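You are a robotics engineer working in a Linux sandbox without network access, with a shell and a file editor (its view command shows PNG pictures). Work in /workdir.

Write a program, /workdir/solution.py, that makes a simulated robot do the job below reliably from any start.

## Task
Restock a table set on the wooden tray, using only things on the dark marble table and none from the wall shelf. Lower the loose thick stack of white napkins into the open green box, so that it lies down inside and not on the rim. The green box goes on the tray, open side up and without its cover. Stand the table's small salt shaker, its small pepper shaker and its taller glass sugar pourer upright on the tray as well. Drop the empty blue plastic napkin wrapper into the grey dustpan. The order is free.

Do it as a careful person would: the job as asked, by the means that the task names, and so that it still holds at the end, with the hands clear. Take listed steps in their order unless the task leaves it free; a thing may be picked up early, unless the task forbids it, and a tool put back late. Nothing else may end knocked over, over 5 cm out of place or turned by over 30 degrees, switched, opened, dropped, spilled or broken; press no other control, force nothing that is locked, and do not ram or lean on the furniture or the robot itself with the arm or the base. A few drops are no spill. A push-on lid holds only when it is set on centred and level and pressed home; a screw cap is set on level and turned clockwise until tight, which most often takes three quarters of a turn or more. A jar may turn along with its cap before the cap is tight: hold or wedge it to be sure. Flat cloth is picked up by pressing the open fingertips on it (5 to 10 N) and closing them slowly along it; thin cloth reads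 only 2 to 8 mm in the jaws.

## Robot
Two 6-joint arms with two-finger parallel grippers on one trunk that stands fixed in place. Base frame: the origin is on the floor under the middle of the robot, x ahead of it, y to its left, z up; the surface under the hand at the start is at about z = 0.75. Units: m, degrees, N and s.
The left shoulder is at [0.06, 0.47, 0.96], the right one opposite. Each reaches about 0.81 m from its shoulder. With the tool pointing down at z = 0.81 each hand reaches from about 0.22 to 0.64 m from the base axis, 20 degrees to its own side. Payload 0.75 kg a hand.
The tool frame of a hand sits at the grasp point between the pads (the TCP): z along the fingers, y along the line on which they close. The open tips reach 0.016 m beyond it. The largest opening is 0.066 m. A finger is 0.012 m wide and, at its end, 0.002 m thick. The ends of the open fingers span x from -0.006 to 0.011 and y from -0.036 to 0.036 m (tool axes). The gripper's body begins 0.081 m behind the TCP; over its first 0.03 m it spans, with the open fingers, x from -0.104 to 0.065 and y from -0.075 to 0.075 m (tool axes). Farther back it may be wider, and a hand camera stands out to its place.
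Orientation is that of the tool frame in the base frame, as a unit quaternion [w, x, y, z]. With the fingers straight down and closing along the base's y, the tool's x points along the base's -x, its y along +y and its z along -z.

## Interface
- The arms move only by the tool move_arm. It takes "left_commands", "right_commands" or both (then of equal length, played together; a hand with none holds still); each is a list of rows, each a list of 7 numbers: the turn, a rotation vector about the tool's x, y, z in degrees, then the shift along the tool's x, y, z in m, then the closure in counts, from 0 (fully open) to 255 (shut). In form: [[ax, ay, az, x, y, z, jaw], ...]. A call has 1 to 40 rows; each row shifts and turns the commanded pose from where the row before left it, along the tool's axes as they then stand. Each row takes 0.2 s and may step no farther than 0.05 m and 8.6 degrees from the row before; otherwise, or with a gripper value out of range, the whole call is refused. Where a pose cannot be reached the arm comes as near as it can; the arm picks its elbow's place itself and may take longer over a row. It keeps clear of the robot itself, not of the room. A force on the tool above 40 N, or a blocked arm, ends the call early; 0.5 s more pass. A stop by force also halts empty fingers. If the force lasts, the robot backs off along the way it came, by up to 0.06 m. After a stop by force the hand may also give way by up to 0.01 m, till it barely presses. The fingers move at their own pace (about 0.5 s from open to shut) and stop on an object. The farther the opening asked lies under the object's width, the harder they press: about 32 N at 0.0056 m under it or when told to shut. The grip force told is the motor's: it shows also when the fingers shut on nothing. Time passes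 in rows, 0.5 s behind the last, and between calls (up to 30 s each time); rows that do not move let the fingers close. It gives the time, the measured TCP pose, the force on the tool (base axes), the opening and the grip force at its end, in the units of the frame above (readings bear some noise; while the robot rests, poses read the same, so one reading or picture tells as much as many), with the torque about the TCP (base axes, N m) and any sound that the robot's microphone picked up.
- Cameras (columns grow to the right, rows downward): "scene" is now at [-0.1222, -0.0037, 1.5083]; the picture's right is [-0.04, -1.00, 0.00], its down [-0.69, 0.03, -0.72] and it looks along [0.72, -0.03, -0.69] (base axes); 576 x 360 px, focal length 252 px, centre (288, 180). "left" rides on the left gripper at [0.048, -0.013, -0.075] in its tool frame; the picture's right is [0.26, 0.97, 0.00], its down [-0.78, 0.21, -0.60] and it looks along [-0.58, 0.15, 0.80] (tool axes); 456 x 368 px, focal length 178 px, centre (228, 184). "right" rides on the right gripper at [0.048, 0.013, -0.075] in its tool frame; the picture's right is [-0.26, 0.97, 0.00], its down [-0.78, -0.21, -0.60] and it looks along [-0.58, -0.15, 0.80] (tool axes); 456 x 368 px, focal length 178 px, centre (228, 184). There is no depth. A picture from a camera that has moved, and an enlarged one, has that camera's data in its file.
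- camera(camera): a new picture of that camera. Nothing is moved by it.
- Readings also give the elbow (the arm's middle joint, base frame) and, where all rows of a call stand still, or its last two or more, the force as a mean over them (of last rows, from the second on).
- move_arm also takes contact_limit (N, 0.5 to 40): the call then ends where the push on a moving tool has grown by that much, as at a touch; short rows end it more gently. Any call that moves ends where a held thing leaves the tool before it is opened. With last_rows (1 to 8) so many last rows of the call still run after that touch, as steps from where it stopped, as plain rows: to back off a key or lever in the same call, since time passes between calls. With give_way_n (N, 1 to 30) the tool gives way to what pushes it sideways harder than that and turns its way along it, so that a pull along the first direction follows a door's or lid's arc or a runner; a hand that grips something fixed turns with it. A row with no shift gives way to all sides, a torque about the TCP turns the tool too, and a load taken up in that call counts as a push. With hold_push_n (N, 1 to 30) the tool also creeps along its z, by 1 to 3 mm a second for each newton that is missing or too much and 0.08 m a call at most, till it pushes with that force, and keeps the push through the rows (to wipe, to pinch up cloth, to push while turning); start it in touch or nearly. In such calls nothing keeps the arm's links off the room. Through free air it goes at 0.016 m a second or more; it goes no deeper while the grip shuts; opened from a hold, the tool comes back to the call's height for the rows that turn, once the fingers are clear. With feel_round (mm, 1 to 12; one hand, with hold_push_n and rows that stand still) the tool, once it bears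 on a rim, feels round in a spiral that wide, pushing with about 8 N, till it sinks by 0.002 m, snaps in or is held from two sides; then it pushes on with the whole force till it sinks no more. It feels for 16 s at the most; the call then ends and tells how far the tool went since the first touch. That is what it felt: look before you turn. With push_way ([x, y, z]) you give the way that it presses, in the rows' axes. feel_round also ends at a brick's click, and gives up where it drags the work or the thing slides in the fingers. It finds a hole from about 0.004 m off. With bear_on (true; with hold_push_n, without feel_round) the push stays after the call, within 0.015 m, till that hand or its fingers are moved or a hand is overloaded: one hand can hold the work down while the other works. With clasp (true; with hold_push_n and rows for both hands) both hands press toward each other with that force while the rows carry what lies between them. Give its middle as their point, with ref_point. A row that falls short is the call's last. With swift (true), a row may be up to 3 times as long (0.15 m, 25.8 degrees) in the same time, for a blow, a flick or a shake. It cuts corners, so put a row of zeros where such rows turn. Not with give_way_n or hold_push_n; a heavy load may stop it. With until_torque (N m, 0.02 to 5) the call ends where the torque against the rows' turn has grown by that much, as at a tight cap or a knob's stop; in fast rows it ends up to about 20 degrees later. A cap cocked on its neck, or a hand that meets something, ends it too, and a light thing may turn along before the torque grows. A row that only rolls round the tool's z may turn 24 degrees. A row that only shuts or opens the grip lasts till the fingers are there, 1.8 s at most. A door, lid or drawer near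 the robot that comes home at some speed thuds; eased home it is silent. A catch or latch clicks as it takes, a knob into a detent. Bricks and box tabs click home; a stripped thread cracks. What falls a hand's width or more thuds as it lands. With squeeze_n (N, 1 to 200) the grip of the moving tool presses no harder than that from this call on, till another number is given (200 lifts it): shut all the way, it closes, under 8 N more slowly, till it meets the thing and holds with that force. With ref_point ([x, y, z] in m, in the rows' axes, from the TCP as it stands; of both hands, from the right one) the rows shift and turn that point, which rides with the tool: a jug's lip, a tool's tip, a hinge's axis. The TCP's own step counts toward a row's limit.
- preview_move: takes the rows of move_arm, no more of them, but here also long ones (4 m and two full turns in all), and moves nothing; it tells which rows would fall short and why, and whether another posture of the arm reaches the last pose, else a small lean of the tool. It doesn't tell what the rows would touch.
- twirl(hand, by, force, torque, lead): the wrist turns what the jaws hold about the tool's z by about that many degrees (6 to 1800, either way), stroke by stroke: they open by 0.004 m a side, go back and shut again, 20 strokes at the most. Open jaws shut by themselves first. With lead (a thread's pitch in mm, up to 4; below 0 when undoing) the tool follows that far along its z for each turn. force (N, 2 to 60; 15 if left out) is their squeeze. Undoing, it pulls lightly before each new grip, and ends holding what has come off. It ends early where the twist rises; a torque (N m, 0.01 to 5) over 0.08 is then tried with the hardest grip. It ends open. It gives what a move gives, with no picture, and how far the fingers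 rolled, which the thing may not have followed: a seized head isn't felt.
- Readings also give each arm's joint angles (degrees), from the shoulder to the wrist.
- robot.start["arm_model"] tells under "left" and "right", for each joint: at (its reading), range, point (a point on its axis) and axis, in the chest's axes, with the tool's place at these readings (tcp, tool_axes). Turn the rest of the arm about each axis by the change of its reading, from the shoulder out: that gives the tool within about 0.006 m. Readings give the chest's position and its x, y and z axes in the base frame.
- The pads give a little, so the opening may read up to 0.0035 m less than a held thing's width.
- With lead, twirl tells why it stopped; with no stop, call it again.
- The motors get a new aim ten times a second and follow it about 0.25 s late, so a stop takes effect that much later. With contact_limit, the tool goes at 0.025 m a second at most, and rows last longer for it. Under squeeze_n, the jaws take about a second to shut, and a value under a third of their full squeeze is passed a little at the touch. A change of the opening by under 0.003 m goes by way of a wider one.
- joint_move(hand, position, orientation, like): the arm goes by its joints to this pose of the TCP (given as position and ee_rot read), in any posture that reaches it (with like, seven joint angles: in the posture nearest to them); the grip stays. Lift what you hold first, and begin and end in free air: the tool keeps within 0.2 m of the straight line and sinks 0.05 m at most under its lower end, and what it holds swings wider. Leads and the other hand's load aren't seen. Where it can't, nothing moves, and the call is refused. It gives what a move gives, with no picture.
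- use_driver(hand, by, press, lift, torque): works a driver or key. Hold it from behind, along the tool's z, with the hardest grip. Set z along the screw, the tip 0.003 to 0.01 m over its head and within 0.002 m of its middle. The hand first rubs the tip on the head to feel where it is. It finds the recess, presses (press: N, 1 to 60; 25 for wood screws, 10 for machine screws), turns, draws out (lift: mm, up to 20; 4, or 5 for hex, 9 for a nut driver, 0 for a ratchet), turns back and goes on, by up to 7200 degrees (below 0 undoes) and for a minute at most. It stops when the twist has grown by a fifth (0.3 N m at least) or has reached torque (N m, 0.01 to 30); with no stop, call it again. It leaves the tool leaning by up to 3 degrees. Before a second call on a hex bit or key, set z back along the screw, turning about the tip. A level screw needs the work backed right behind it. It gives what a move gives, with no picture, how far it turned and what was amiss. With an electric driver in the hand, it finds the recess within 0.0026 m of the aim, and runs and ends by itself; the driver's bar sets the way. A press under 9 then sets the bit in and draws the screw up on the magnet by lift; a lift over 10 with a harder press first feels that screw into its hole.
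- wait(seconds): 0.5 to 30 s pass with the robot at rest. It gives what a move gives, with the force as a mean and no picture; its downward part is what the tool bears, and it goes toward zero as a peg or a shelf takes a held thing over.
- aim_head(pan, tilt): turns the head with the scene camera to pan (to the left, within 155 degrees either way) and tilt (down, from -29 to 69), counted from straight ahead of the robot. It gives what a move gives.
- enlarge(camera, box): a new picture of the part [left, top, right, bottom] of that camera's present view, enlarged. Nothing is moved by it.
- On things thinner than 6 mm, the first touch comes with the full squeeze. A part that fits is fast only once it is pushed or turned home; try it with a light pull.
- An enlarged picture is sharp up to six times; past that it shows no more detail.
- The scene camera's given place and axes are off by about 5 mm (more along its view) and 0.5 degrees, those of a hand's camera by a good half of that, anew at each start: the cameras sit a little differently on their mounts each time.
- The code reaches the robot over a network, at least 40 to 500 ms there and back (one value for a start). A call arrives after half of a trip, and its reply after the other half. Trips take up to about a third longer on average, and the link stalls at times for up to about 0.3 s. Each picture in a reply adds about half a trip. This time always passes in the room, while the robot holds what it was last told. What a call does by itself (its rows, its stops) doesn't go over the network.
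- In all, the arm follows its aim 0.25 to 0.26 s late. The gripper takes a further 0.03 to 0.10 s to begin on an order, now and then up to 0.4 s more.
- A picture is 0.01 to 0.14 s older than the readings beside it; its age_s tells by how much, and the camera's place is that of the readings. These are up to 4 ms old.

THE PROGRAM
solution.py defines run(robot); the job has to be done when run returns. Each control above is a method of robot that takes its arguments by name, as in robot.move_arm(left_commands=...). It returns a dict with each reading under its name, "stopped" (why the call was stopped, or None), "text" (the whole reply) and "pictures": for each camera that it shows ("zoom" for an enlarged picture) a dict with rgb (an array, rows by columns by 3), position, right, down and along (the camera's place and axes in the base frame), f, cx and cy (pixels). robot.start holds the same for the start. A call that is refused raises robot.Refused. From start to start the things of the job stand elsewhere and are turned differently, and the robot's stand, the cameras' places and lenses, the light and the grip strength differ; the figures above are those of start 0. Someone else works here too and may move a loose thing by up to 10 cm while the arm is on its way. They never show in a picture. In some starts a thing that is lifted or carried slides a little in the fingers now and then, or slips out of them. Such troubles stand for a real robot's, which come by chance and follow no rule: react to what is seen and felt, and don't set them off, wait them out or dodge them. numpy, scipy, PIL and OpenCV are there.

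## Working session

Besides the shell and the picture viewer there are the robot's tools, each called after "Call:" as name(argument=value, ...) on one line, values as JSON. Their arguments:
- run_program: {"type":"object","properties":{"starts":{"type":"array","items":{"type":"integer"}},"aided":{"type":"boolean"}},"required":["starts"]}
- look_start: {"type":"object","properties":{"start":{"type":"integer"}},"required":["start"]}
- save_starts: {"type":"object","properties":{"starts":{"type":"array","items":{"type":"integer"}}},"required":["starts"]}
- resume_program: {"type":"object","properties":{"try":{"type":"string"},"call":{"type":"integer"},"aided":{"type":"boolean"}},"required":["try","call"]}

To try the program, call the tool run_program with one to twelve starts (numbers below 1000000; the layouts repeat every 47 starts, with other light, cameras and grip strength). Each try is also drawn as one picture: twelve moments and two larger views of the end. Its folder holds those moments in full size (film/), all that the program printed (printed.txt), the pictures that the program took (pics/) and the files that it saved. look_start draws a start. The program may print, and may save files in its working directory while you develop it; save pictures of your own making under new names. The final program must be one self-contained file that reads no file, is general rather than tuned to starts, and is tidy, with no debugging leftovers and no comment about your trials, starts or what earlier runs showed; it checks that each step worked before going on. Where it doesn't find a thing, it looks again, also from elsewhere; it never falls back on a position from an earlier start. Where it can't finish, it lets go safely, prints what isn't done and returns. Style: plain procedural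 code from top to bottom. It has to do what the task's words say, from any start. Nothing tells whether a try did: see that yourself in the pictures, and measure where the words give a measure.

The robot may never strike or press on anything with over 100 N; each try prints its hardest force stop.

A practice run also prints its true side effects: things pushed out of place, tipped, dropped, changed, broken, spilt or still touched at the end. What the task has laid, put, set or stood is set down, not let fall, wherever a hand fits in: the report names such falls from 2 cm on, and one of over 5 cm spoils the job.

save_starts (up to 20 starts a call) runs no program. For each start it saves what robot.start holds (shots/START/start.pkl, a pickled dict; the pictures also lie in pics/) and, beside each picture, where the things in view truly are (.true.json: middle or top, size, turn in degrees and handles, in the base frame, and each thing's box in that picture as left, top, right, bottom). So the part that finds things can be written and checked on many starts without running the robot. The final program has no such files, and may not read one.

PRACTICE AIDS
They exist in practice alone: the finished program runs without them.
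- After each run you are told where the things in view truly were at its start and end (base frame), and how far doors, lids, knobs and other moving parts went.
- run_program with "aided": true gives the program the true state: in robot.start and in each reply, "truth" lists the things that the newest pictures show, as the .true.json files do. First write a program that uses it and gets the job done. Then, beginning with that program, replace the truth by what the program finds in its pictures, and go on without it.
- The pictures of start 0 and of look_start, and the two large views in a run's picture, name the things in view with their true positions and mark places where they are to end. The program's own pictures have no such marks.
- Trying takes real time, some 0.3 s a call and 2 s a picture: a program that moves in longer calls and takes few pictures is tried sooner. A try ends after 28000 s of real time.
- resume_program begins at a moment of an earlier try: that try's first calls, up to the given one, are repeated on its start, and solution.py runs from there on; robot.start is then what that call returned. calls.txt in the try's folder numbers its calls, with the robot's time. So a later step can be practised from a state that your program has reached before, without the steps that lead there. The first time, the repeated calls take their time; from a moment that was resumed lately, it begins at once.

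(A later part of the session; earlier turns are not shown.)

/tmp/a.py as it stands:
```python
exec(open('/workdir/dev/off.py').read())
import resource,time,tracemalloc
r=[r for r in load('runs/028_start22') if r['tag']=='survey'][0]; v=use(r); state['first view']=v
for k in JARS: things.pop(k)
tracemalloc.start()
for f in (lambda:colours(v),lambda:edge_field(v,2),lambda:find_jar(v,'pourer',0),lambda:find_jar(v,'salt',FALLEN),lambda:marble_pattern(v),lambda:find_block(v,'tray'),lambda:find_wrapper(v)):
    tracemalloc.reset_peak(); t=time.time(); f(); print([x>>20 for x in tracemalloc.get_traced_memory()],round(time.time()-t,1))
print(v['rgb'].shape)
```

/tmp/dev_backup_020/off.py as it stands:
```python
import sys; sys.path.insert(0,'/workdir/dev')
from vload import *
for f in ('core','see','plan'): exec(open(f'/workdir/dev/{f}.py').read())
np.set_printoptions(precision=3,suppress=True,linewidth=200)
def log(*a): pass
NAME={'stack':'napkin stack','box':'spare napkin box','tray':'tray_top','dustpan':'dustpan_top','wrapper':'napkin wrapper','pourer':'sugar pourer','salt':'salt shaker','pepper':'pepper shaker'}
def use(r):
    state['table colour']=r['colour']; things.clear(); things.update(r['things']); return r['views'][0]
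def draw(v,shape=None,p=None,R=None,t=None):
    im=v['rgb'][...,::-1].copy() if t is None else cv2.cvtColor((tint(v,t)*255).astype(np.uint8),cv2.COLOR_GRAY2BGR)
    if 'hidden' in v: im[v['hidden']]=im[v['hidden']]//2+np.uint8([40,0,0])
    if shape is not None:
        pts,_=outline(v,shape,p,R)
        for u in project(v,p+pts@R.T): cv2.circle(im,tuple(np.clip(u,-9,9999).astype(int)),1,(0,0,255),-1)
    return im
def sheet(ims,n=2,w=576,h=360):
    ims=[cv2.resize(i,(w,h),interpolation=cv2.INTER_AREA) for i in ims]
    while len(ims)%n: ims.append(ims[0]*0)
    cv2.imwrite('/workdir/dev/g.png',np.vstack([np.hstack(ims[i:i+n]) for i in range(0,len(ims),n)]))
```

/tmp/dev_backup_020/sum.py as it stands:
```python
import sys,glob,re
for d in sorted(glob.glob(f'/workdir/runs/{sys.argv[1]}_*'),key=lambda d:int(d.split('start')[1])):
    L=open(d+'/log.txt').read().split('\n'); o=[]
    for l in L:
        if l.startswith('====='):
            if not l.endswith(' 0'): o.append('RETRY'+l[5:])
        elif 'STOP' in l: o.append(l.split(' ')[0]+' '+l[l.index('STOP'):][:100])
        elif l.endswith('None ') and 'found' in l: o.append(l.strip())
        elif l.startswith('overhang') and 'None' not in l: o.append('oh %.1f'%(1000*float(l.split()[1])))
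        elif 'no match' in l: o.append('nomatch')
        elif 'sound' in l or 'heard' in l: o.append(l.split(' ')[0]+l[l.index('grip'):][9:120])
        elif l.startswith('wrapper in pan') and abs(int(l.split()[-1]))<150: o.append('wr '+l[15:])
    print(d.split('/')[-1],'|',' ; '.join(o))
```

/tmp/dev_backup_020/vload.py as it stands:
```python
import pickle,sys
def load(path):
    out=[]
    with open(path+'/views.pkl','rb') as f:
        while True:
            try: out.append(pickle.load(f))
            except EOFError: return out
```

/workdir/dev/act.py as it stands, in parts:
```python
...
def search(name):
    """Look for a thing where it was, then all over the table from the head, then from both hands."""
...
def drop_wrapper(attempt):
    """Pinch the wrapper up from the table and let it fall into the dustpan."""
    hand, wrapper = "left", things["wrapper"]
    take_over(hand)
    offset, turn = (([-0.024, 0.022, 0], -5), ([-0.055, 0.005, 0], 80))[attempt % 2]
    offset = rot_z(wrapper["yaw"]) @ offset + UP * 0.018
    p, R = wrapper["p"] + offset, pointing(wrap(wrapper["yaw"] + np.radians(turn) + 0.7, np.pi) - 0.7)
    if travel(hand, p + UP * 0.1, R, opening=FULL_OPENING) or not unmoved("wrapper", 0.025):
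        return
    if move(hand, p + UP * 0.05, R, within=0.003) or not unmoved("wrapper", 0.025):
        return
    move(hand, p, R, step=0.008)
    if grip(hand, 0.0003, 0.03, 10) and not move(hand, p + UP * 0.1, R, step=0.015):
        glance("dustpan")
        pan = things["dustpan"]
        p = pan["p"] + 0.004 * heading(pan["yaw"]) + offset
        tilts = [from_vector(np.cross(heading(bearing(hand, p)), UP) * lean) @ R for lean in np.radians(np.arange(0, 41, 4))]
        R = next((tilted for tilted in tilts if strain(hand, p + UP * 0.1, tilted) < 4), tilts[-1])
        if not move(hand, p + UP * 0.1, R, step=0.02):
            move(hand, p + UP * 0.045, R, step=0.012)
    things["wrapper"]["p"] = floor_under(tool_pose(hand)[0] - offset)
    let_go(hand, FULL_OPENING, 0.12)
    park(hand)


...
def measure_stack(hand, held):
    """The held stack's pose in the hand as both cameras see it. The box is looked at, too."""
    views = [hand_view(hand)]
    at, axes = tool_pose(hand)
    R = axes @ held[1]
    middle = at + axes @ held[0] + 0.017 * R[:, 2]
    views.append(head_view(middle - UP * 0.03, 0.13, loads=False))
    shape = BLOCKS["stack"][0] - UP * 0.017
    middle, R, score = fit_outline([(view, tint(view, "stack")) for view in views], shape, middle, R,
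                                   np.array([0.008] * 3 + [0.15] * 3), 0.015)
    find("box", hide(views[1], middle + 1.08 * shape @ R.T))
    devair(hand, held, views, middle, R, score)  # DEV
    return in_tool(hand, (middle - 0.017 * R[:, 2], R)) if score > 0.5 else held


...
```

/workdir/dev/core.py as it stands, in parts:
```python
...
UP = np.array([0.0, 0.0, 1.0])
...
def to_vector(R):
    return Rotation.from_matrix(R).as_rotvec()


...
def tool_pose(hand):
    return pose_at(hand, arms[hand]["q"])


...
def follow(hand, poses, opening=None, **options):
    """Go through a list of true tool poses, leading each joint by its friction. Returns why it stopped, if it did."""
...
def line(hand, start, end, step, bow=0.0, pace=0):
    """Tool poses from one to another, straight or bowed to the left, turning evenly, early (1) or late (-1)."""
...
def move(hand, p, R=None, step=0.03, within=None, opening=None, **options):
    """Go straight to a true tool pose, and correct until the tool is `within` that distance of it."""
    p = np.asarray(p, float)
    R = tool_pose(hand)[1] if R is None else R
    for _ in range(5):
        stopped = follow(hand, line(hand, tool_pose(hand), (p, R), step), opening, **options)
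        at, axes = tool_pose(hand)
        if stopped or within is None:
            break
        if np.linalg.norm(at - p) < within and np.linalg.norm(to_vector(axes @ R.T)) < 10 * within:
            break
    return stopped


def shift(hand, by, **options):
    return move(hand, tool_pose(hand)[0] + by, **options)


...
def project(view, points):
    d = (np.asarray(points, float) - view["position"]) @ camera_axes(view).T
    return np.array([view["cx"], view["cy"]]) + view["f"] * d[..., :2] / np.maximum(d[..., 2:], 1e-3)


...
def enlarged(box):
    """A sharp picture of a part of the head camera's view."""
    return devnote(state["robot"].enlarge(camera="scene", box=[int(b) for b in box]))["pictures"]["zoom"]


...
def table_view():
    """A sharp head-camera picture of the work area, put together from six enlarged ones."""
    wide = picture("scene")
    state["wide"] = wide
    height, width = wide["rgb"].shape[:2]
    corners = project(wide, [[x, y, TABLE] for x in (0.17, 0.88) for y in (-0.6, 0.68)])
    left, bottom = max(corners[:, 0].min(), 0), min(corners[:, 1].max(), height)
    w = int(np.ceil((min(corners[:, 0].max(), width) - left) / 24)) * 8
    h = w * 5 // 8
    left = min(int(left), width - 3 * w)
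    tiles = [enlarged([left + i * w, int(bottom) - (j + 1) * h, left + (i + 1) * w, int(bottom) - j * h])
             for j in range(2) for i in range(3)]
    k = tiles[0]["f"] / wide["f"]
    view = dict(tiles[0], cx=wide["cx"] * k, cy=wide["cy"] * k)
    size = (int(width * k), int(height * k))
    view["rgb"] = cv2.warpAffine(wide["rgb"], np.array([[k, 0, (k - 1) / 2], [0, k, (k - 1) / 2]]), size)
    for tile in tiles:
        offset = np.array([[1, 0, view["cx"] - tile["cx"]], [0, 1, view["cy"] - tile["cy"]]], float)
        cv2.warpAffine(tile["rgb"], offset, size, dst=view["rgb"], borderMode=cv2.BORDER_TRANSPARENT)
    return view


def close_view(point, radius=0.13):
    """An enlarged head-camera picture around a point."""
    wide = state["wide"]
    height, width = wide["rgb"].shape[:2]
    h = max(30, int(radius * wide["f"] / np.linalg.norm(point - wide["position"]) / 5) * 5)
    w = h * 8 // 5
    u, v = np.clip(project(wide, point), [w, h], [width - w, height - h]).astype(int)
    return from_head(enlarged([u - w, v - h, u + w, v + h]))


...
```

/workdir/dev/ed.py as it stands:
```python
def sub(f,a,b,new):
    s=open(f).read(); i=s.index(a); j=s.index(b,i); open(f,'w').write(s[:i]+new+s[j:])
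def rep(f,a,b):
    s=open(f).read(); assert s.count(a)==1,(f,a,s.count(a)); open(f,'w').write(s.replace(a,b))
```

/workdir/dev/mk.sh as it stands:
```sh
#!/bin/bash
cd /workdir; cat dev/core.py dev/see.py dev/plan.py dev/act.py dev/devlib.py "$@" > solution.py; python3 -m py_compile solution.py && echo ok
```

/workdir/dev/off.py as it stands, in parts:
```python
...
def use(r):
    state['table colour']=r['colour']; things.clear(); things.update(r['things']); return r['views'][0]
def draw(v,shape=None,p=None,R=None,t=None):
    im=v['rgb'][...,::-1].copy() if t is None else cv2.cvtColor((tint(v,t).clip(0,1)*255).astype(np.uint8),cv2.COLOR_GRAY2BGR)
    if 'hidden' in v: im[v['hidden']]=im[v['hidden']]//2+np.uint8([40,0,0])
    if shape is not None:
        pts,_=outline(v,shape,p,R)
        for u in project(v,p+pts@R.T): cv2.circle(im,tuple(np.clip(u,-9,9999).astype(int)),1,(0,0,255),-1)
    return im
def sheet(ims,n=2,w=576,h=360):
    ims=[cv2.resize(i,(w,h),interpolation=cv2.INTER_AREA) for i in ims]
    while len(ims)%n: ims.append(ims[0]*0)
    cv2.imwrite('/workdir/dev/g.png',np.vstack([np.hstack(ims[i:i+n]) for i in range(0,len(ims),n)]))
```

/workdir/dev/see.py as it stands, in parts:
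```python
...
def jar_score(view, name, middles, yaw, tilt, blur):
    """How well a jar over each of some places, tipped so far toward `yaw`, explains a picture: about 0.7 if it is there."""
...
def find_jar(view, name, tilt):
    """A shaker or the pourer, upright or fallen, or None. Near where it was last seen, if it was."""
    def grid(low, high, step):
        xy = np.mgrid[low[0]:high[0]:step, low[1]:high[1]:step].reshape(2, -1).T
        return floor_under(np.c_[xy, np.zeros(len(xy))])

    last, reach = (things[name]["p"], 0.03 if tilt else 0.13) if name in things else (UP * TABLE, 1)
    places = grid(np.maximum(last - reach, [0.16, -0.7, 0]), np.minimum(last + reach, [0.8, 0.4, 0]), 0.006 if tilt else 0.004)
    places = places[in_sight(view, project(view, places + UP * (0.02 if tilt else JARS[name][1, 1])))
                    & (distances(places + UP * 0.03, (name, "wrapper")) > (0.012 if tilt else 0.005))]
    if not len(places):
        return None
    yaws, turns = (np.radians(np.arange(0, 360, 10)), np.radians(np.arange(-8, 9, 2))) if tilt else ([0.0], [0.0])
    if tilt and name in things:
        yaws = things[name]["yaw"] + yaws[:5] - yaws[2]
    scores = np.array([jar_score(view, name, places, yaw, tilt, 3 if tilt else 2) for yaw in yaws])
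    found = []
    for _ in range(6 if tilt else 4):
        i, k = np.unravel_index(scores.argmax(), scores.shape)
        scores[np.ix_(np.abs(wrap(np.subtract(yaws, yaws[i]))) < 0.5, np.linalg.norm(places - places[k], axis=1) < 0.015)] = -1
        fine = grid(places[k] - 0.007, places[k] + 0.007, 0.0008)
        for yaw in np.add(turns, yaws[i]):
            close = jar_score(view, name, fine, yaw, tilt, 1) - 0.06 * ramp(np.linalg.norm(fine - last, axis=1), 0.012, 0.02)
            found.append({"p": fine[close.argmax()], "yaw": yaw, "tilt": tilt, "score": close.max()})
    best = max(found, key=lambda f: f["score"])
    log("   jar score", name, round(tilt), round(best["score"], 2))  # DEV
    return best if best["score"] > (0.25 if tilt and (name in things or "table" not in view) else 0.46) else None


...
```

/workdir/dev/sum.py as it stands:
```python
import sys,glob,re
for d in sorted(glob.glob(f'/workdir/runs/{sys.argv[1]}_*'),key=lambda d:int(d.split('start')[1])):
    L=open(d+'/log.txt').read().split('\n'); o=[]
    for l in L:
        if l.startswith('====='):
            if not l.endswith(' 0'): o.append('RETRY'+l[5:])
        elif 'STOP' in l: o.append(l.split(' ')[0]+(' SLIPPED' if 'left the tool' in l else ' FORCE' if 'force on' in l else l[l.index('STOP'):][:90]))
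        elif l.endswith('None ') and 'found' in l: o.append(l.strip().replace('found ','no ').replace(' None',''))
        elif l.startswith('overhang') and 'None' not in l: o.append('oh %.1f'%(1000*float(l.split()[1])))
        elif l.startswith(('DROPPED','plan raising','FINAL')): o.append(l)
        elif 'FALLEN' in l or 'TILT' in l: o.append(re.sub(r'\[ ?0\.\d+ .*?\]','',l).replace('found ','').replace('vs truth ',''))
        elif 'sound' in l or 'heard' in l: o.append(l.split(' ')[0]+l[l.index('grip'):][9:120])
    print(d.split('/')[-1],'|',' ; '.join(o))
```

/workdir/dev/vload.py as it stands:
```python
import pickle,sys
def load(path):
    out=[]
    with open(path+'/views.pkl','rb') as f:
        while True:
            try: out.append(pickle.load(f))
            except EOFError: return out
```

```bash
cd /workdir; sed -n '/===== wrapper 0/,/===== pourer/p' runs/028_start20/log.txt | grep -v "^locate\|jar score\|^\[46\]" | cut -c1-150; sed -n '/===== stack 0/,/===== box/p' runs/028_start19/log.txt | grep -v "^locate\|jar score" | cut -c1-150 | head -60 | grep -v "\] t="
```

```text
===== wrapper 0
[26] t=51.8 l p=[0.5584 0.4577 0.8685] err=[-0.2 -2.1  0.5] rot=0.4 F=[-20.  -1.  -1.] open=0.066 grip=0.0 
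[28] found wrapper head [0.576 0.487 0.75 ] 99 s=1.00 vs truth [-7. 16.]
[29] t=55.0 l p=[0.5604 0.4601 0.8171] err=[ 1.8  0.3 -0.9] rot=0.3 F=[6. 1. 4.] open=0.066 grip=0.0 
[31] found wrapper head [0.576 0.485 0.75 ] 95 s=1.00 vs truth [-7. 14.]
[32] t=59.3 l p=[0.5563 0.4589 0.7703] err=[-2.3 -0.9  2.3] rot=0.4 F=[-0.  0.  5.] open=0.066 grip=0.1 
[33] t=63.6 l p=[0.5561 0.4586 0.7674] jaws F=[-3.  1.  4.] open=0.0 grip=25.5 
[34] t=70.8 l p=[0.5569 0.4583 0.7674] jaws F=[-6.  1.  4.] open=0.0658 grip=0.0 
[35] t=73.5 l p=[0.5564 0.4592 0.8834] err=[-0.7  0.8 -4. ] rot=1.0 F=[-3. -0. -9.] open=0.0662 grip=0.1 
[37] t=79.1 l p=[0.2192 0.492  1.0598] err=[-0.8  2.  -0.2] rot=0.2 F=[ -7.  -2. -10.] open=0.0662 grip=0.1 
[38] found dustpan head [0.648 0.254 0.75 ] -0 s=0.83 vs truth [-2. 14.] -0.1
[39] found wrapper head [0.555 0.482 0.75 ] 97 s=1.00 vs truth [-8. 13.]
wrapper in pan -93 227
===== wrapper 1
[47] t=90.0 l p=[0.5572 0.4262 0.8618] err=[-0.1 -0.4 -6.2] rot=0.7 F=[-19.   3.  -1.] open=0.0662 grip=0.1 
[49] found wrapper head [0.556 0.481 0.75 ] 97 s=1.00 vs truth [-7. 12.]
[50] t=93.2 l p=[0.5583 0.4265 0.8215] err=[ 1.  -0.1  3.5] rot=0.6 F=[ 5. -1.  5.] open=0.0662 grip=0.1 
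[51] t=94.2 l p=[0.5563 0.4269 0.8136] err=[-1.   0.3 -4.4] rot=0.2 F=[ 8. -1.  4.] open=0.0662 grip=0.0 
[52] t=95.2 l p=[0.5588 0.4271 0.8188] err=[1.5 0.4 0.8] rot=0.2 F=[-15.   1.  -1.] open=0.0662 grip=0.0 
[54] found wrapper head [0.552 0.481 0.75 ] 98 s=1.00 vs truth [-11.  12.]
[55] t=99.3 l p=[0.557  0.4274 0.7677] err=[-0.4  0.7 -0.3] rot=0.2 F=[3. 0. 6.] open=0.0662 grip=0.1 
[56] t=103.3 l p=[0.5567 0.4285 0.7676] jaws F=[-2.  1.  7.] open=0.0018 grip=33.1 
[57] t=105.5 l p=[0.5559 0.427  0.8604] err=[-1.4  0.4 -7.6] rot=1.0 F=[-2.  2. -8.] open=0.0018 grip=33.4 
[59] found dustpan head [0.648 0.254 0.75 ] -0 s=0.86 vs truth [-2. 14.] -0.1
[60] t=111.9 l p=[0.653  0.2024 0.8722] err=[-1.3  3.7  4.2] rot=0.9 F=[-27.  13.   0.] open=0.0018 grip=32.9 
[61] t=113.8 l p=[0.6572 0.1949 0.8136] err=[ 2.9 -3.8  0.6] rot=0.4 F=[ 2. -1.  4.] open=0.0018 grip=33.3 
[62] t=116.0 l p=[0.6561 0.1947 0.8101] jaws F=[-4.  2.  3.] open=0.0658 grip=0.0 
[63] t=118.7 l p=[0.6319 0.2051 0.9215] err=[-1.4 -0.1 -5.9] rot=0.7 F=[ 7. -2. -6.] open=0.0658 grip=0.0 
[64] t=123.0 l p=[0.2174 0.4956 1.0606] err=[-2.6  5.6  0.6] rot=1.9 F=[10. -0.  6.] open=0.0658 grip=0.0 
[65] found dustpan head [0.648 0.254 0.75 ] -0 s=0.69 vs truth [-2. 14.] -0.0
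[66] found wrapper head [0.676 0.222 0.75 ] 98 s=1.00 vs truth [10. 12.]
wrapper in pan 28 -33
[67] found tray head [ 0.606 -0.081  0.75 ] -0 s=0.94 vs truth [-4.  9.] -0.3
[68] found pourer head [ 0.297 -0.309  0.75 ] 0 s=0.71 vs truth [-5.  8.]
===== pourer 0
===== stack 0
[122] found stack head [0.418 0.231 0.75 ] 7 s=0.93 vs truth [-2.  1.]
plan stack 6.2 [ 90.    6.5 -26.3]
[127] found stack head None 
[127] found stack hand [0.418 0.23  0.75 ] 6 s=0.78 vs truth [-2.  0.]
[133] found stack head [0.418 0.231 0.75 ] 7 s=0.58 vs truth [-2.  1.]
>> gripped stack-box [ 56. 251. -11.] top 0.789 box [0.37, -0.02, 0.78] -27.0 0 open 0.019 [ 2. -2.  6.]
[143] found box head None 
[143] found box hand None 
[145] found box head None 
>> air 0.44 open 0.0185 turn [ 0.4 -3.7  0.8] shift [6.3 0.9 0.2] c err [-3.   1.2 -0.2]
[148] found box head [ 0.369 -0.02   0.75 ] -26 s=0.56 vs truth [-1.  0.] 0.7
>> air 0.47 open 0.0185 turn [ 0.1 -3.9  0.7] shift [8.1 0.8 0.5] c err [-1.6  0.6 -2.2]
>> over stack-box [ 2.  1. 77.] top 0.895 box [0.37, -0.02, 0.78] -27.0 0 open 0.0185 [-1. -3.  5.]
>> 0.006 0.023 stack-box [ 2.  1. 28.] top 0.846 box [0.371, -0.021, 0.78] -26.0 0 open 0.0185 [ 1. -2.  6.]
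>> -0.002 0.02 stack-box [ 3.  0. 31.] top 0.849 box [0.377, -0.026, 0.78] -26.0 0 open 0.0185 [-9. 16.  1.]
>> -0.002 0.002 stack-box [ 2.  2. 10.] top 0.828 box [0.379, -0.024, 0.78] -27.0 0 open 0.0185 [ 1. -3.  5.]
>> opened stack-box [ -2.   4. -10.] top 0.786 box [0.384, -0.028, 0.78] -26.0 0 open 0.0355 [-8. 16.  1.]
[161] found box head None 
[161] found box hand [ 0.377 -0.022  0.75 ] -26 s=0.95 vs truth [-1.  2.] 0.9
overhang -0.009926712717842769
>> check stack-box [ -1.   4. -11.] top 0.786 box [0.378, -0.024, 0.78] -27.0 0 open 0.0355 [  6. -12.  -6.]
[164] found tray head [ 0.634 -0.093  0.75 ] -2 s=0.85 vs truth [-2.  2.] -0.0
[166] found box head None 
[166] found box hand [ 0.378 -0.023  0.75 ] -26 s=0.95 vs truth [-0.  1.] 0.9
===== box 0
```

```bash
cd /workdir; for s in 22 17 21; do for f in $(ls runs/028_start$s/pics/*.json | grep -v true | head -8); do python3 -c "
import json,sys; d=json.load(open('$f')); print('$f'.split('/')[-1],{k:d[k] for k in d if k in('f','cx','cy','width','height','size')},end=' ')"; done; echo; done | cut -c1-900; grep -h ">> air" runs/02[018]*/log.txt | python3 -c "
import sys,re,numpy as np
R=[]
for l in sys.stdin:
    s=float(l.split()[2]); e=np.array(re.search(r'c err \[(.*?)\]',l)[1].split(),float); sh=np.array(re.search(r'shift \[(.*?)\]',l)[1].split(),float); R.append((s,round(np.linalg.norm(e),1),round(np.linalg.norm(sh),1)))
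print(sorted((a,float(b),float(c)) for a,b,c in R)[:14], max(r[1] for r in R))"
```

```text
000_left.json {'f': 177.5, 'cx': 228.0, 'cy': 184.0} 000_right.json {'f': 177.5, 'cx': 228.0, 'cy': 184.0} 000_scene.json {'f': 216.4, 'cx': 288.0, 'cy': 180.0} 005_scene.json {'f': 216.4, 'cx': 288.0, 'cy': 180.0} 006_zoom.json {'f': 973.7, 'cx': 864.0, 'cy': 36.0} 007_zoom.json {'f': 973.7, 'cx': 288.0, 'cy': 36.0} 008_zoom.json {'f': 973.7, 'cx': -288.0, 'cy': 36.0} 009_zoom.json {'f': 973.7, 'cx': 864.0, 'cy': 396.0} 
000_left.json {'f': 177.5, 'cx': 228.0, 'cy': 184.0} 000_right.json {'f': 177.5, 'cx': 228.0, 'cy': 184.0} 000_scene.json {'f': 247.9, 'cx': 288.0, 'cy': 180.0} 005_scene.json {'f': 247.9, 'cx': 288.0, 'cy': 180.0} 006_zoom.json {'f': 991.6, 'cx': 884.0, 'cy': 36.0} 007_zoom.json {'f': 991.6, 'cx': 308.0, 'cy': 36.0} 008_zoom.json {'f': 991.6, 'cx': -268.0, 'cy': 36.0} 009_zoom.json {'f': 991.6, 'cx': 884.0, 'cy': 396.0} 
000_left.json {'f': 177.5, 'cx': 228.0, 'cy': 184.0} 000_right.json {'f': 177.5, 'cx': 228.0, 'cy': 184.0} 000_scene.json {'f': 235.7, 'cx': 288.0, 'cy': 180.0} 005_scene.json {'f': 235.7, 'cx': 288.0, 'cy': 180.0} 006_zoom.json {'f': 998.3, 'cx': 889.4, 'cy': 29.6} 007_zoom.json {'f': 998.3, 'cx': 313.4, 'cy': 29.6} 008_zoom.json {'f': 998.3, 'cx': -262.6, 'cy': 29.6} 009_zoom.json {'f': 998.3, 'cx': 889.4, 'cy': 389.6} 
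[(0.44, 3.2, 6.4), (0.47, 2.8, 8.2), (0.7, 7.2, 15.4), (0.71, 6.8, 10.4), (0.73, 6.2, 2.4), (0.78, 6.9, 11.3), (0.8, 3.0, 6.7), (0.81, 1.7, 1.0), (0.84, 2.4, 1.3), (0.85, 2.0, 0.6), (0.87, 3.0, 7.4), (0.87, 8.4, 3.2), (0.89, 3.3, 0.6), (0.9, 1.3, 0.6)] 17.1
```

```bash
cd /workdir; python3 - <<'E'
exec(open('dev/ed.py').read())
sub('dev/core.py','''    left = min(int(left), width - 3 * w)''','def close_view','''    left, top = min(int(left), width - 3 * w), max(int(bottom) - 2 * h, 0)
    tiles = [[enlarged([left + i * w, top + j * h, left + (i + 1) * w, top + (j + 1) * h]) for i in range(3)] for j in range(2)]
    return dict(tiles[0][0], rgb=np.vstack([np.hstack([tile["rgb"] for tile in row]) for row in tiles]))


''')
sub('dev/core.py','''    for _ in range(5):
        stopped = follow(hand, line(''','def shift(','''    gap = np.inf
    for _ in range(5):
        stopped = follow(hand, line(hand, tool_pose(hand), (p, R), step), opening, **options)
        at, axes = tool_pose(hand)
        before, gap = gap, max(np.linalg.norm(at - p), np.linalg.norm(to_vector(axes @ R.T)) / 10)
        if stopped or within is None or gap < within or gap > max(0.7 * before, 0.008):
            break
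    return stopped


''')
rep('dev/see.py','''    scores = np.array([jar_score(view, name, places, yaw, tilt, 3 if tilt else 2) for yaw in yaws])
''','''    parts = np.array_split(places, len(places) // 2000 + 1)
    scores = np.array([np.concatenate([jar_score(view, name, part, yaw, tilt, 3 if tilt else 2) for part in parts]) for yaw in yaws])
''')
rep('dev/act.py','if score > 0.5 else held','if score > 0.4 else held')
rep('dev/act.py','''        if not move(hand, p + UP * 0.1, R, step=0.02):
''','''        if any(not move(hand, p + UP * 0.1, R, step=0.02) for _ in range(2)):
''')
E
bash dev/mk.sh; python3 /tmp/a.py
```

```text
ok
[48, 144] 0.1
[80, 272] 0.3
[112, 308] 0.7
[144, 357] 7.8
[144, 246] 0.3
[160, 192] 0.1
[192, 244] 0.1
(1619, 2591, 3)
```

Call:
run_program(starts=[16,18,23,24,25,26,27,28,29], aided=true)

```text
start 16: the program ran to its end; ended at 359 s after 234 calls; force stops 0; side effects: none; picture: runs/029_start16/film.png
truly, at the start (base frame, m): napkin stack middle [0.32, 0.23, 0.767]; spare napkin box top [0.248, -0.02, 0.753], turned -88.0 degrees; spare napkin box middle [0.248, -0.02, 0.78], turned -88.0 degrees; tray top [0.506, -0.053, 0.759], turned 5.0 degrees; salt shaker middle [0.229, -0.182, 0.794], turned 65.0 degrees; pepper shaker middle [0.221, -0.268, 0.794], turned 112.0 degrees; sugar pourer middle [0.215, -0.357, 0.817], turned 66.0 degrees; napkin wrapper middle [0.483, 0.471, 0.763]; dustpan top [0.55, 0.24, 0.755], turned 0.0 degrees; standing paper napkin middle [0.549, -0.44, 0.84], its own corners [[0.548, -0.408, 0.79], [0.553, -0.472, 0.79], [0.555, -0.482, 0.888], [0.542, -0.398, 0.888]], 8% lying open; full napkin box middle [0.55, -0.44, 0.785], turned -82.0 degrees; boxed napkin stack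 middle [0.55, -0.44, 0.772]; full napkin box base middle [0.55, -0.44, 0.757], turned -82.0 degrees; dustpan middle [0.512, 0.24, 0.782], turned 0.0 degrees; wooden tray middle [0.506, -0.053, 0.781], turned 5.0 degrees; open paper napkin middle [0.54, -0.68, 0.751], its own corners [[0.443, -0.568, 0.75], [0.428, -0.777, 0.75], [0.637, -0.792, 0.75], [0.652, -0.583, 0.75]], 100% lying open
truly, at the end (base frame, m): napkin stack middle [0.455, -0.017, 0.778]; spare napkin box top [0.457, -0.014, 0.762], turned 4.0 degrees; spare napkin box middle [0.457, -0.014, 0.789], turned 4.0 degrees; tray top [0.506, -0.053, 0.759], turned 5.0 degrees; salt shaker middle [0.494, -0.119, 0.803], turned 102.0 degrees; pepper shaker middle [0.402, -0.125, 0.803], turned 133.0 degrees; sugar pourer middle [0.567, -0.089, 0.826], turned -50.0 degrees; napkin wrapper middle [0.565, 0.235, 0.766]; dustpan top [0.55, 0.24, 0.755], turned 0.0 degrees; standing paper napkin middle [0.549, -0.44, 0.84], its own corners [[0.548, -0.408, 0.79], [0.553, -0.472, 0.79], [0.555, -0.482, 0.888], [0.542, -0.398, 0.888]], 8% lying open; full napkin box middle [0.55, -0.44, 0.785], turned -82.0 degrees
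All done.

start 18: the program ran to its end; ended at 346 s after 221 calls; force stops 0; side effects: none; picture: runs/029_start18/film.png
truly, at the start (base frame, m): napkin stack middle [0.42, 0.23, 0.767]; spare napkin box top [0.322, -0.087, 0.753], turned -10.0 degrees; spare napkin box middle [0.322, -0.087, 0.78], turned -10.0 degrees; tray top [0.638, -0.133, 0.759], turned -98.0 degrees; salt shaker middle [0.345, -0.22, 0.794], turned 86.0 degrees; pepper shaker middle [0.403, -0.29, 0.794], turned 171.0 degrees; sugar pourer middle [0.326, -0.333, 0.817], turned 84.0 degrees; napkin wrapper middle [0.583, 0.471, 0.763]; dustpan top [0.65, 0.24, 0.755], turned 0.0 degrees; dustpan middle [0.612, 0.24, 0.782], turned 0.0 degrees; wooden tray middle [0.638, -0.133, 0.781], turned -98.0 degrees
truly, at the end (base frame, m): napkin stack middle [0.623, -0.059, 0.778]; spare napkin box top [0.621, -0.056, 0.762], turned -99.0 degrees; spare napkin box middle [0.621, -0.056, 0.789], turned -99.0 degrees; tray top [0.638, -0.133, 0.759], turned -98.0 degrees; salt shaker middle [0.623, -0.247, 0.803], turned 21.0 degrees; pepper shaker middle [0.567, -0.203, 0.803], turned -174.0 degrees; sugar pourer middle [0.695, -0.201, 0.826], turned -12.0 degrees; napkin wrapper middle [0.673, 0.219, 0.766]; dustpan top [0.65, 0.239, 0.755], turned 0.0 degrees
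All done.

start 23: the program ran to its end; ended at 259 s after 188 calls; force stops 0; side effects: none; picture: runs/029_start23/film.png
truly, at the start (base frame, m): napkin stack middle [0.37, 0.23, 0.767]; spare napkin box top [0.295, 0.092, 0.753], turned -98.0 degrees; spare napkin box middle [0.295, 0.092, 0.78], turned -98.0 degrees; tray top [0.576, -0.102, 0.759], turned 90.0 degrees; salt shaker middle [0.279, -0.094, 0.794], turned 16.0 degrees; pepper shaker middle [0.236, -0.196, 0.794], turned -61.0 degrees; sugar pourer middle [0.361, -0.421, 0.817], turned -173.0 degrees; napkin wrapper middle [0.533, 0.471, 0.763]; dustpan top [0.6, 0.24, 0.755], turned 0.0 degrees; dustpan middle [0.562, 0.24, 0.782], turned 0.0 degrees; wooden tray middle [0.576, -0.102, 0.781], turned 90.0 degrees
truly, at the end (base frame, m): napkin stack middle [0.553, -0.03, 0.778]; spare napkin box top [0.552, -0.027, 0.762], turned -180.0 degrees; spare napkin box middle [0.552, -0.027, 0.789], turned -180.0 degrees; tray top [0.576, -0.102, 0.759], turned 90.0 degrees; salt shaker middle [0.582, -0.218, 0.803], turned 12.0 degrees; pepper shaker middle [0.516, -0.182, 0.803], turned -55.0 degrees; sugar pourer middle [0.643, -0.178, 0.826], turned 145.0 degrees; napkin wrapper middle [0.614, 0.239, 0.766]; dustpan top [0.6, 0.24, 0.755], turned 0.0 degrees; standing paper napkin middle [0.599, -0.44, 0.84], its own corners [[0.598, -0.408, 0.79], [0.603, -0.472, 0.79], [0.605, -0.482, 0.888], [0.592, -0.398, 0.888]], 8% lying open
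All done.

start 24: the program ran to its end; ended at 318 s after 221 calls; force stops 0; side effects: none; picture: runs/029_start24/film.png
truly, at the start (base frame, m): napkin stack middle [0.37, 0.23, 0.767]; spare napkin box top [0.306, 0.104, 0.753], turned -94.0 degrees; spare napkin box middle [0.306, 0.104, 0.78], turned -94.0 degrees; tray top [0.536, -0.096, 0.759], turned -94.0 degrees; salt shaker middle [0.32, -0.009, 0.794], turned 12.0 degrees; pepper shaker middle [0.335, -0.261, 0.794], turned 12.0 degrees; sugar pourer middle [0.339, -0.375, 0.817], turned 117.0 degrees; napkin wrapper middle [0.533, 0.471, 0.763]; dustpan top [0.6, 0.24, 0.755], turned 0.0 degrees; wooden tray middle [0.536, -0.096, 0.781], turned -94.0 degrees; dustpan middle [0.562, 0.24, 0.782], turned 0.0 degrees; standing paper napkin middle [0.599, -0.44, 0.84], its own corners [[0.598, -0.408, 0.79], [0.603, -0.472, 0.79], [0.605, -0.482, 0.888], [0.592, -0.398, 0.888]], 8% lying open
truly, at the end (base frame, m): napkin stack middle [0.513, -0.014, 0.778]; spare napkin box top [0.513, -0.015, 0.762], turned -94.0 degrees; spare napkin box middle [0.513, -0.015, 0.789], turned -94.0 degrees; tray top [0.536, -0.096, 0.759], turned -94.0 degrees; salt shaker middle [0.53, -0.21, 0.803], turned -5.0 degrees; pepper shaker middle [0.47, -0.167, 0.803], turned -4.0 degrees; sugar pourer middle [0.6, -0.154, 0.826], turned -158.0 degrees; napkin wrapper middle [0.61, 0.234, 0.768]; dustpan top [0.6, 0.24, 0.755], turned 0.0 degrees; standing paper napkin middle [0.599, -0.44, 0.84], its own corners [[0.598, -0.408, 0.79], [0.603, -0.472, 0.79], [0.605, -0.482, 0.888], [0.592, -0.398, 0.888]], 8% lying open
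All done.

start 25: the program ran to its end; ended at 611 s after 403 calls; force stops 1, the hardest at 40 N; side effects: none; picture: runs/029_start25/film.png
truly, at the start (base frame, m): napkin stack middle [0.32, 0.23, 0.767]; spare napkin box top [0.252, 0.054, 0.753], turned 104.0 degrees; spare napkin box middle [0.252, 0.054, 0.78], turned 104.0 degrees; tray top [0.532, -0.109, 0.759], turned 85.0 degrees; salt shaker middle [0.245, -0.088, 0.794], turned -54.0 degrees; pepper shaker middle [0.214, -0.201, 0.794], turned 138.0 degrees; sugar pourer middle [0.415, -0.423, 0.817], turned -123.0 degrees; napkin wrapper middle [0.483, 0.471, 0.763]; dustpan top [0.508, 0.254, 0.755], turned -177.0 degrees; standing paper napkin middle [0.549, -0.44, 0.84], its own corners [[0.548, -0.408, 0.79], [0.553, -0.472, 0.79], [0.555, -0.482, 0.888], [0.542, -0.398, 0.888]], 8% lying open; full napkin box middle [0.55, -0.44, 0.785], turned -82.0 degrees; boxed napkin stack middle [0.55, -0.44, 0.772]; dustpan middle [0.546, 0.256, 0.782], turned -177.0 degrees; full napkin box base middle [0.55, -0.44, 0.757], turned -82.0 degrees; open paper napkin middle [0.54, -0.68, 0.751], its own corners [[0.443, -0.568, 0.75], [0.428, -0.777, 0.75], [0.637, -0.792, 0.75], [0.652, -0.583, 0.75]], 100% lying open; wooden tray middle [0.532, -0.109, 0.781], turned 85.0 degrees
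truly, at the end (base frame, m): napkin stack middle [0.513, -0.05, 0.778]; spare napkin box top [0.513, -0.047, 0.762], turned -5.0 degrees; spare napkin box middle [0.513, -0.047, 0.789], turned -5.0 degrees; salt shaker middle [0.526, -0.223, 0.803], turned -1.0 degrees; pepper shaker middle [0.214, -0.201, 0.794], turned 138.0 degrees; sugar pourer middle [0.596, -0.171, 0.826], turned -29.0 degrees; napkin wrapper middle [0.5, 0.248, 0.769]; dustpan top [0.508, 0.254, 0.755], turned -177.0 degrees; standing paper napkin middle [0.549, -0.44, 0.84], its own corners [[0.548, -0.408, 0.79], [0.553, -0.472, 0.79], [0.555, -0.482, 0.888], [0.542, -0.398, 0.888]], 8% lying open; full napkin box middle [0.55, -0.44, 0.785], turned -82.0 degrees
Not done: stand the pepper shaker on the tray

start 26: the program ran to its end; ended at 262 s after 200 calls; force stops 0; side effects: none; picture: runs/029_start26/film.png
truly, at the start (base frame, m): napkin stack middle [0.37, 0.23, 0.767]; spare napkin box top [0.274, 0.097, 0.753], turned 71.0 degrees; spare napkin box middle [0.274, 0.097, 0.78], turned 71.0 degrees; tray top [0.544, -0.086, 0.759], turned -95.0 degrees; salt shaker middle [0.298, -0.11, 0.794], turned -104.0 degrees; pepper shaker middle [0.336, -0.241, 0.794], turned 46.0 degrees; sugar pourer middle [0.438, -0.341, 0.817], turned 140.0 degrees; napkin wrapper middle [0.533, 0.471, 0.763]; dustpan top [0.6, 0.24, 0.755], turned 0.0 degrees; dustpan middle [0.562, 0.24, 0.782], turned 0.0 degrees; wooden tray middle [0.544, -0.086, 0.781], turned -95.0 degrees
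truly, at the end (base frame, m): napkin stack middle [0.526, -0.025, 0.778]; spare napkin box top [0.524, -0.021, 0.762], turned -5.0 degrees; spare napkin box middle [0.524, -0.021, 0.789], turned -5.0 degrees; tray top [0.544, -0.086, 0.759], turned -95.0 degrees; salt shaker middle [0.54, -0.198, 0.803], turned -131.0 degrees; pepper shaker middle [0.476, -0.156, 0.803], turned 43.0 degrees; sugar pourer middle [0.605, -0.151, 0.826], turned -148.0 degrees; napkin wrapper middle [0.61, 0.238, 0.768]; dustpan top [0.6, 0.24, 0.755], turned 0.0 degrees; standing paper napkin middle [0.599, -0.44, 0.84], its own corners [[0.598, -0.408, 0.79], [0.603, -0.472, 0.79], [0.605, -0.482, 0.888], [0.592, -0.398, 0.888]], 8% lying open
All done.

start 27: the program ran to its end; ended at 353 s after 196 calls; force stops 0; side effects: none; picture: runs/029_start27/film.png
truly, at the start (base frame, m): napkin stack middle [0.42, 0.23, 0.767]; spare napkin box top [0.339, 0.097, 0.753], turned -1.0 degrees; spare napkin box middle [0.339, 0.097, 0.78], turned -1.0 degrees; tray top [0.643, -0.093, 0.759], turned 94.0 degrees; salt shaker middle [0.298, -0.094, 0.794], turned -61.0 degrees; pepper shaker middle [0.314, -0.265, 0.794], turned -61.0 degrees; sugar pourer middle [0.428, -0.298, 0.817], turned 85.0 degrees; napkin wrapper middle [0.583, 0.471, 0.763]; dustpan top [0.65, 0.24, 0.755], turned 0.0 degrees; wooden tray middle [0.643, -0.093, 0.781], turned 94.0 degrees; dustpan middle [0.612, 0.24, 0.782], turned 0.0 degrees
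truly, at the end (base frame, m): napkin stack middle [0.614, -0.052, 0.778]; spare napkin box middle [0.613, -0.049, 0.789], turned -87.0 degrees; salt shaker middle [0.652, -0.169, 0.803], turned -166.0 degrees; pepper shaker middle [0.589, -0.212, 0.803], turned -104.0 degrees; sugar pourer middle [0.714, -0.205, 0.826], turned 8.0 degrees; napkin wrapper middle [0.668, 0.231, 0.769]; dustpan top [0.65, 0.24, 0.755], turned 0.0 degrees
All done.

start 28: the program ran to its end; ended at 298 s after 192 calls; force stops 0; side effects: none; picture: runs/029_start28/film.png
truly, at the start (base frame, m): napkin stack middle [0.37, 0.23, 0.767]; spare napkin box top [0.263, 0.039, 0.753], turned -93.0 degrees; spare napkin box middle [0.263, 0.039, 0.78], turned -93.0 degrees; tray top [0.56, -0.09, 0.759], turned -90.0 degrees; salt shaker middle [0.373, -0.083, 0.794], turned 137.0 degrees; pepper shaker middle [0.321, -0.236, 0.794], turned 159.0 degrees; sugar pourer middle [0.406, -0.437, 0.817], turned 139.0 degrees; napkin wrapper middle [0.533, 0.471, 0.763]; dustpan top [0.623, 0.258, 0.755], turned -2.0 degrees; wooden tray middle [0.56, -0.09, 0.781], turned -90.0 degrees
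truly, at the end (base frame, m): napkin stack middle [0.538, -0.018, 0.778]; spare napkin box top [0.536, -0.014, 0.762], turned 178.0 degrees; spare napkin box middle [0.536, -0.014, 0.789], turned 178.0 degrees; tray top [0.56, -0.09, 0.759], turned -90.0 degrees; salt shaker middle [0.564, -0.203, 0.803], turned 129.0 degrees; pepper shaker middle [0.499, -0.165, 0.803], turned 152.0 degrees; sugar pourer middle [0.623, -0.167, 0.826], turned 116.0 degrees; napkin wrapper middle [0.639, 0.256, 0.767]; dustpan top [0.623, 0.258, 0.755], turned -2.0 degrees; standing paper napkin middle [0.599, -0.44, 0.84], its own corners [[0.598, -0.408, 0.79], [0.603, -0.472, 0.79], [0.605, -0.482, 0.888], [0.592, -0.398, 0.888]], 8% lying open
All done.

start 29: the program ran to its end; ended at 289 s after 201 calls; force stops 0; side effects: none; picture: runs/029_start29/film.png
truly, at the start (base frame, m): napkin stack middle [0.32, 0.23, 0.767]; spare napkin box top [0.251, 0.032, 0.753], turned -167.0 degrees; spare napkin box middle [0.251, 0.032, 0.78], turned -167.0 degrees; tray top [0.51, -0.09, 0.759], turned -90.0 degrees; salt shaker middle [0.306, -0.214, 0.794], turned -161.0 degrees; pepper shaker middle [0.229, -0.265, 0.794], turned -91.0 degrees; sugar pourer middle [0.274, -0.404, 0.817], turned -162.0 degrees; napkin wrapper middle [0.483, 0.471, 0.763]; dustpan top [0.55, 0.24, 0.755], turned 0.0 degrees; standing paper napkin middle [0.549, -0.44, 0.84], its own corners [[0.548, -0.408, 0.79], [0.553, -0.472, 0.79], [0.555, -0.482, 0.888], [0.542, -0.398, 0.888]], 8% lying open; full napkin box middle [0.55, -0.44, 0.785], turned -82.0 degrees; full napkin box base middle [0.55, -0.44, 0.757], turned -82.0 degrees; dustpan middle [0.512,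 0.24, 0.782], turned 0.0 degrees; wooden tray middle [0.51, -0.09, 0.781], turned -90.0 degrees; open paper napkin middle [0.54, -0.68, 0.751], its own corners [[0.443, -0.568, 0.75], [0.428, -0.777, 0.75], [0.637, -0.792, 0.75], [0.652, -0.583, 0.75]], 100% lying open
truly, at the end (base frame, m): napkin stack middle [0.509, -0.013, 0.778]; spare napkin box top [0.512, -0.015, 0.762], turned -90.0 degrees; spare napkin box middle [0.512, -0.015, 0.789], turned -90.0 degrees; tray top [0.51, -0.09, 0.759], turned -90.0 degrees; salt shaker middle [0.448, -0.126, 0.803], turned 179.0 degrees; pepper shaker middle [0.488, -0.203, 0.803], turned -36.0 degrees; sugar pourer middle [0.576, -0.148, 0.826], turned 123.0 degrees; napkin wrapper middle [0.559, 0.238, 0.766]; dustpan top [0.55, 0.24, 0.755], turned 0.0 degrees; standing paper napkin middle [0.549, -0.44, 0.84], its own corners [[0.548, -0.408, 0.79], [0.553, -0.472, 0.79], [0.555, -0.482, 0.888], [0.542, -0.398, 0.888]], 8% lying open; full napkin box middle [0.55, -0.44, 0.785], turned -82.0 degrees
All done.
```

```bash
cd /workdir; python3 dev/sum.py 029 | cut -c1-520; grep -E "pepper|STOP" runs/029_start25/log.txt | head -24 | cut -c1-170
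```

```text
029_start16 | [54] SLIPPED ; [58] no pourer hand ; RETRY pourer 1 ; [101] SLIPPED ; RETRY salt 1 ; [179] no box head ; oh -6.7 ; FINAL ; oh -5.4
029_start18 | RETRY wrapper 1 ; oh -6.8 ; FINAL ; oh -4.6
029_start23 | oh -6.6 ; FINAL ; oh -4.6
029_start24 | RETRY pourer 1 ; [89] SLIPPED ; RETRY salt 1 ; oh -6.3 ; FINAL ; oh -6.2
029_start25 | [10] no pepper head ; [96] no pepper head ; [98] no pepper hand ; [100] no pepper hand ; [102] no pepper hand ; [107] no pepper head ; [108] no pepper head ; [115] no pepper head ; [117] no pepper hand ; [119] no pepper hand ; [121] no pepper hand ; [131] no pepper head ; RETRY pepper 1 ; [133] no pepper head ; [134] no pepper head ; [141] no pepper head ; [143] no pepper hand ; [145] no pepper hand ; [147] no pepper hand ; [157] no pepper head ; RETRY pepper 2 ; [159] no pepper head ; [160] no pepper
029_start26 | oh -7.0 ; FINAL ; oh -4.2
029_start27 | oh -6.5 ; FINAL ; oh -6.4
029_start28 | oh -6.3 ; FINAL ; oh -4.2
029_start29 | [143] no box head ; oh -5.7 ; FINAL ; oh -5.9
   jar score pepper 0 0.27
   jar score pepper 2 -0.08
[10] found pepper head None 
   jar score pepper 0 0.26
   jar score pepper 2 0.18
[96] found pepper head None 
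   jar score pepper 0 0.36
   jar score pepper 2 0.42
[98] found pepper hand None 
   jar score pepper 0 0.34
   jar score pepper 2 0.44
[100] found pepper hand None 
   jar score pepper 0 0.38
   jar score pepper 2 0.42
[102] found pepper hand None 
   jar score pepper 0 0.54
[104] found pepper hand [0.19  0.121 0.75 ] 0 s=0.54 vs truth [-24. 322.]
===== pepper 0
plan pepper 31.0 [10.  32.6 -8.2]
   jar score pepper 0 0.26
[107] found pepper head None 
   jar score pepper 0 0.27
[108] found pepper head None 
   jar score pepper 0 0.25
```

```bash
cd /workdir; cat > /tmp/a.py <<'E'
exec(open('/workdir/dev/off.py').read())
rs=load('runs/029_start25'); r=[r for r in rs if r['tag']=='survey'][0]; v=use(r); im=draw(v)
c=project(v,[.27,-.15,.78]).astype(int); a=im[max(c[1]-200,0):c[1]+160,c[0]-288:c[0]+288]
b=[draw(use(r)) for r in rs if r['tag']=='spot pepper'][:3]
sheet([a]+b); print(im.shape,c)
E
python3 /tmp/a.py
```

```text
(720, 1728, 3) [1089  584]
```

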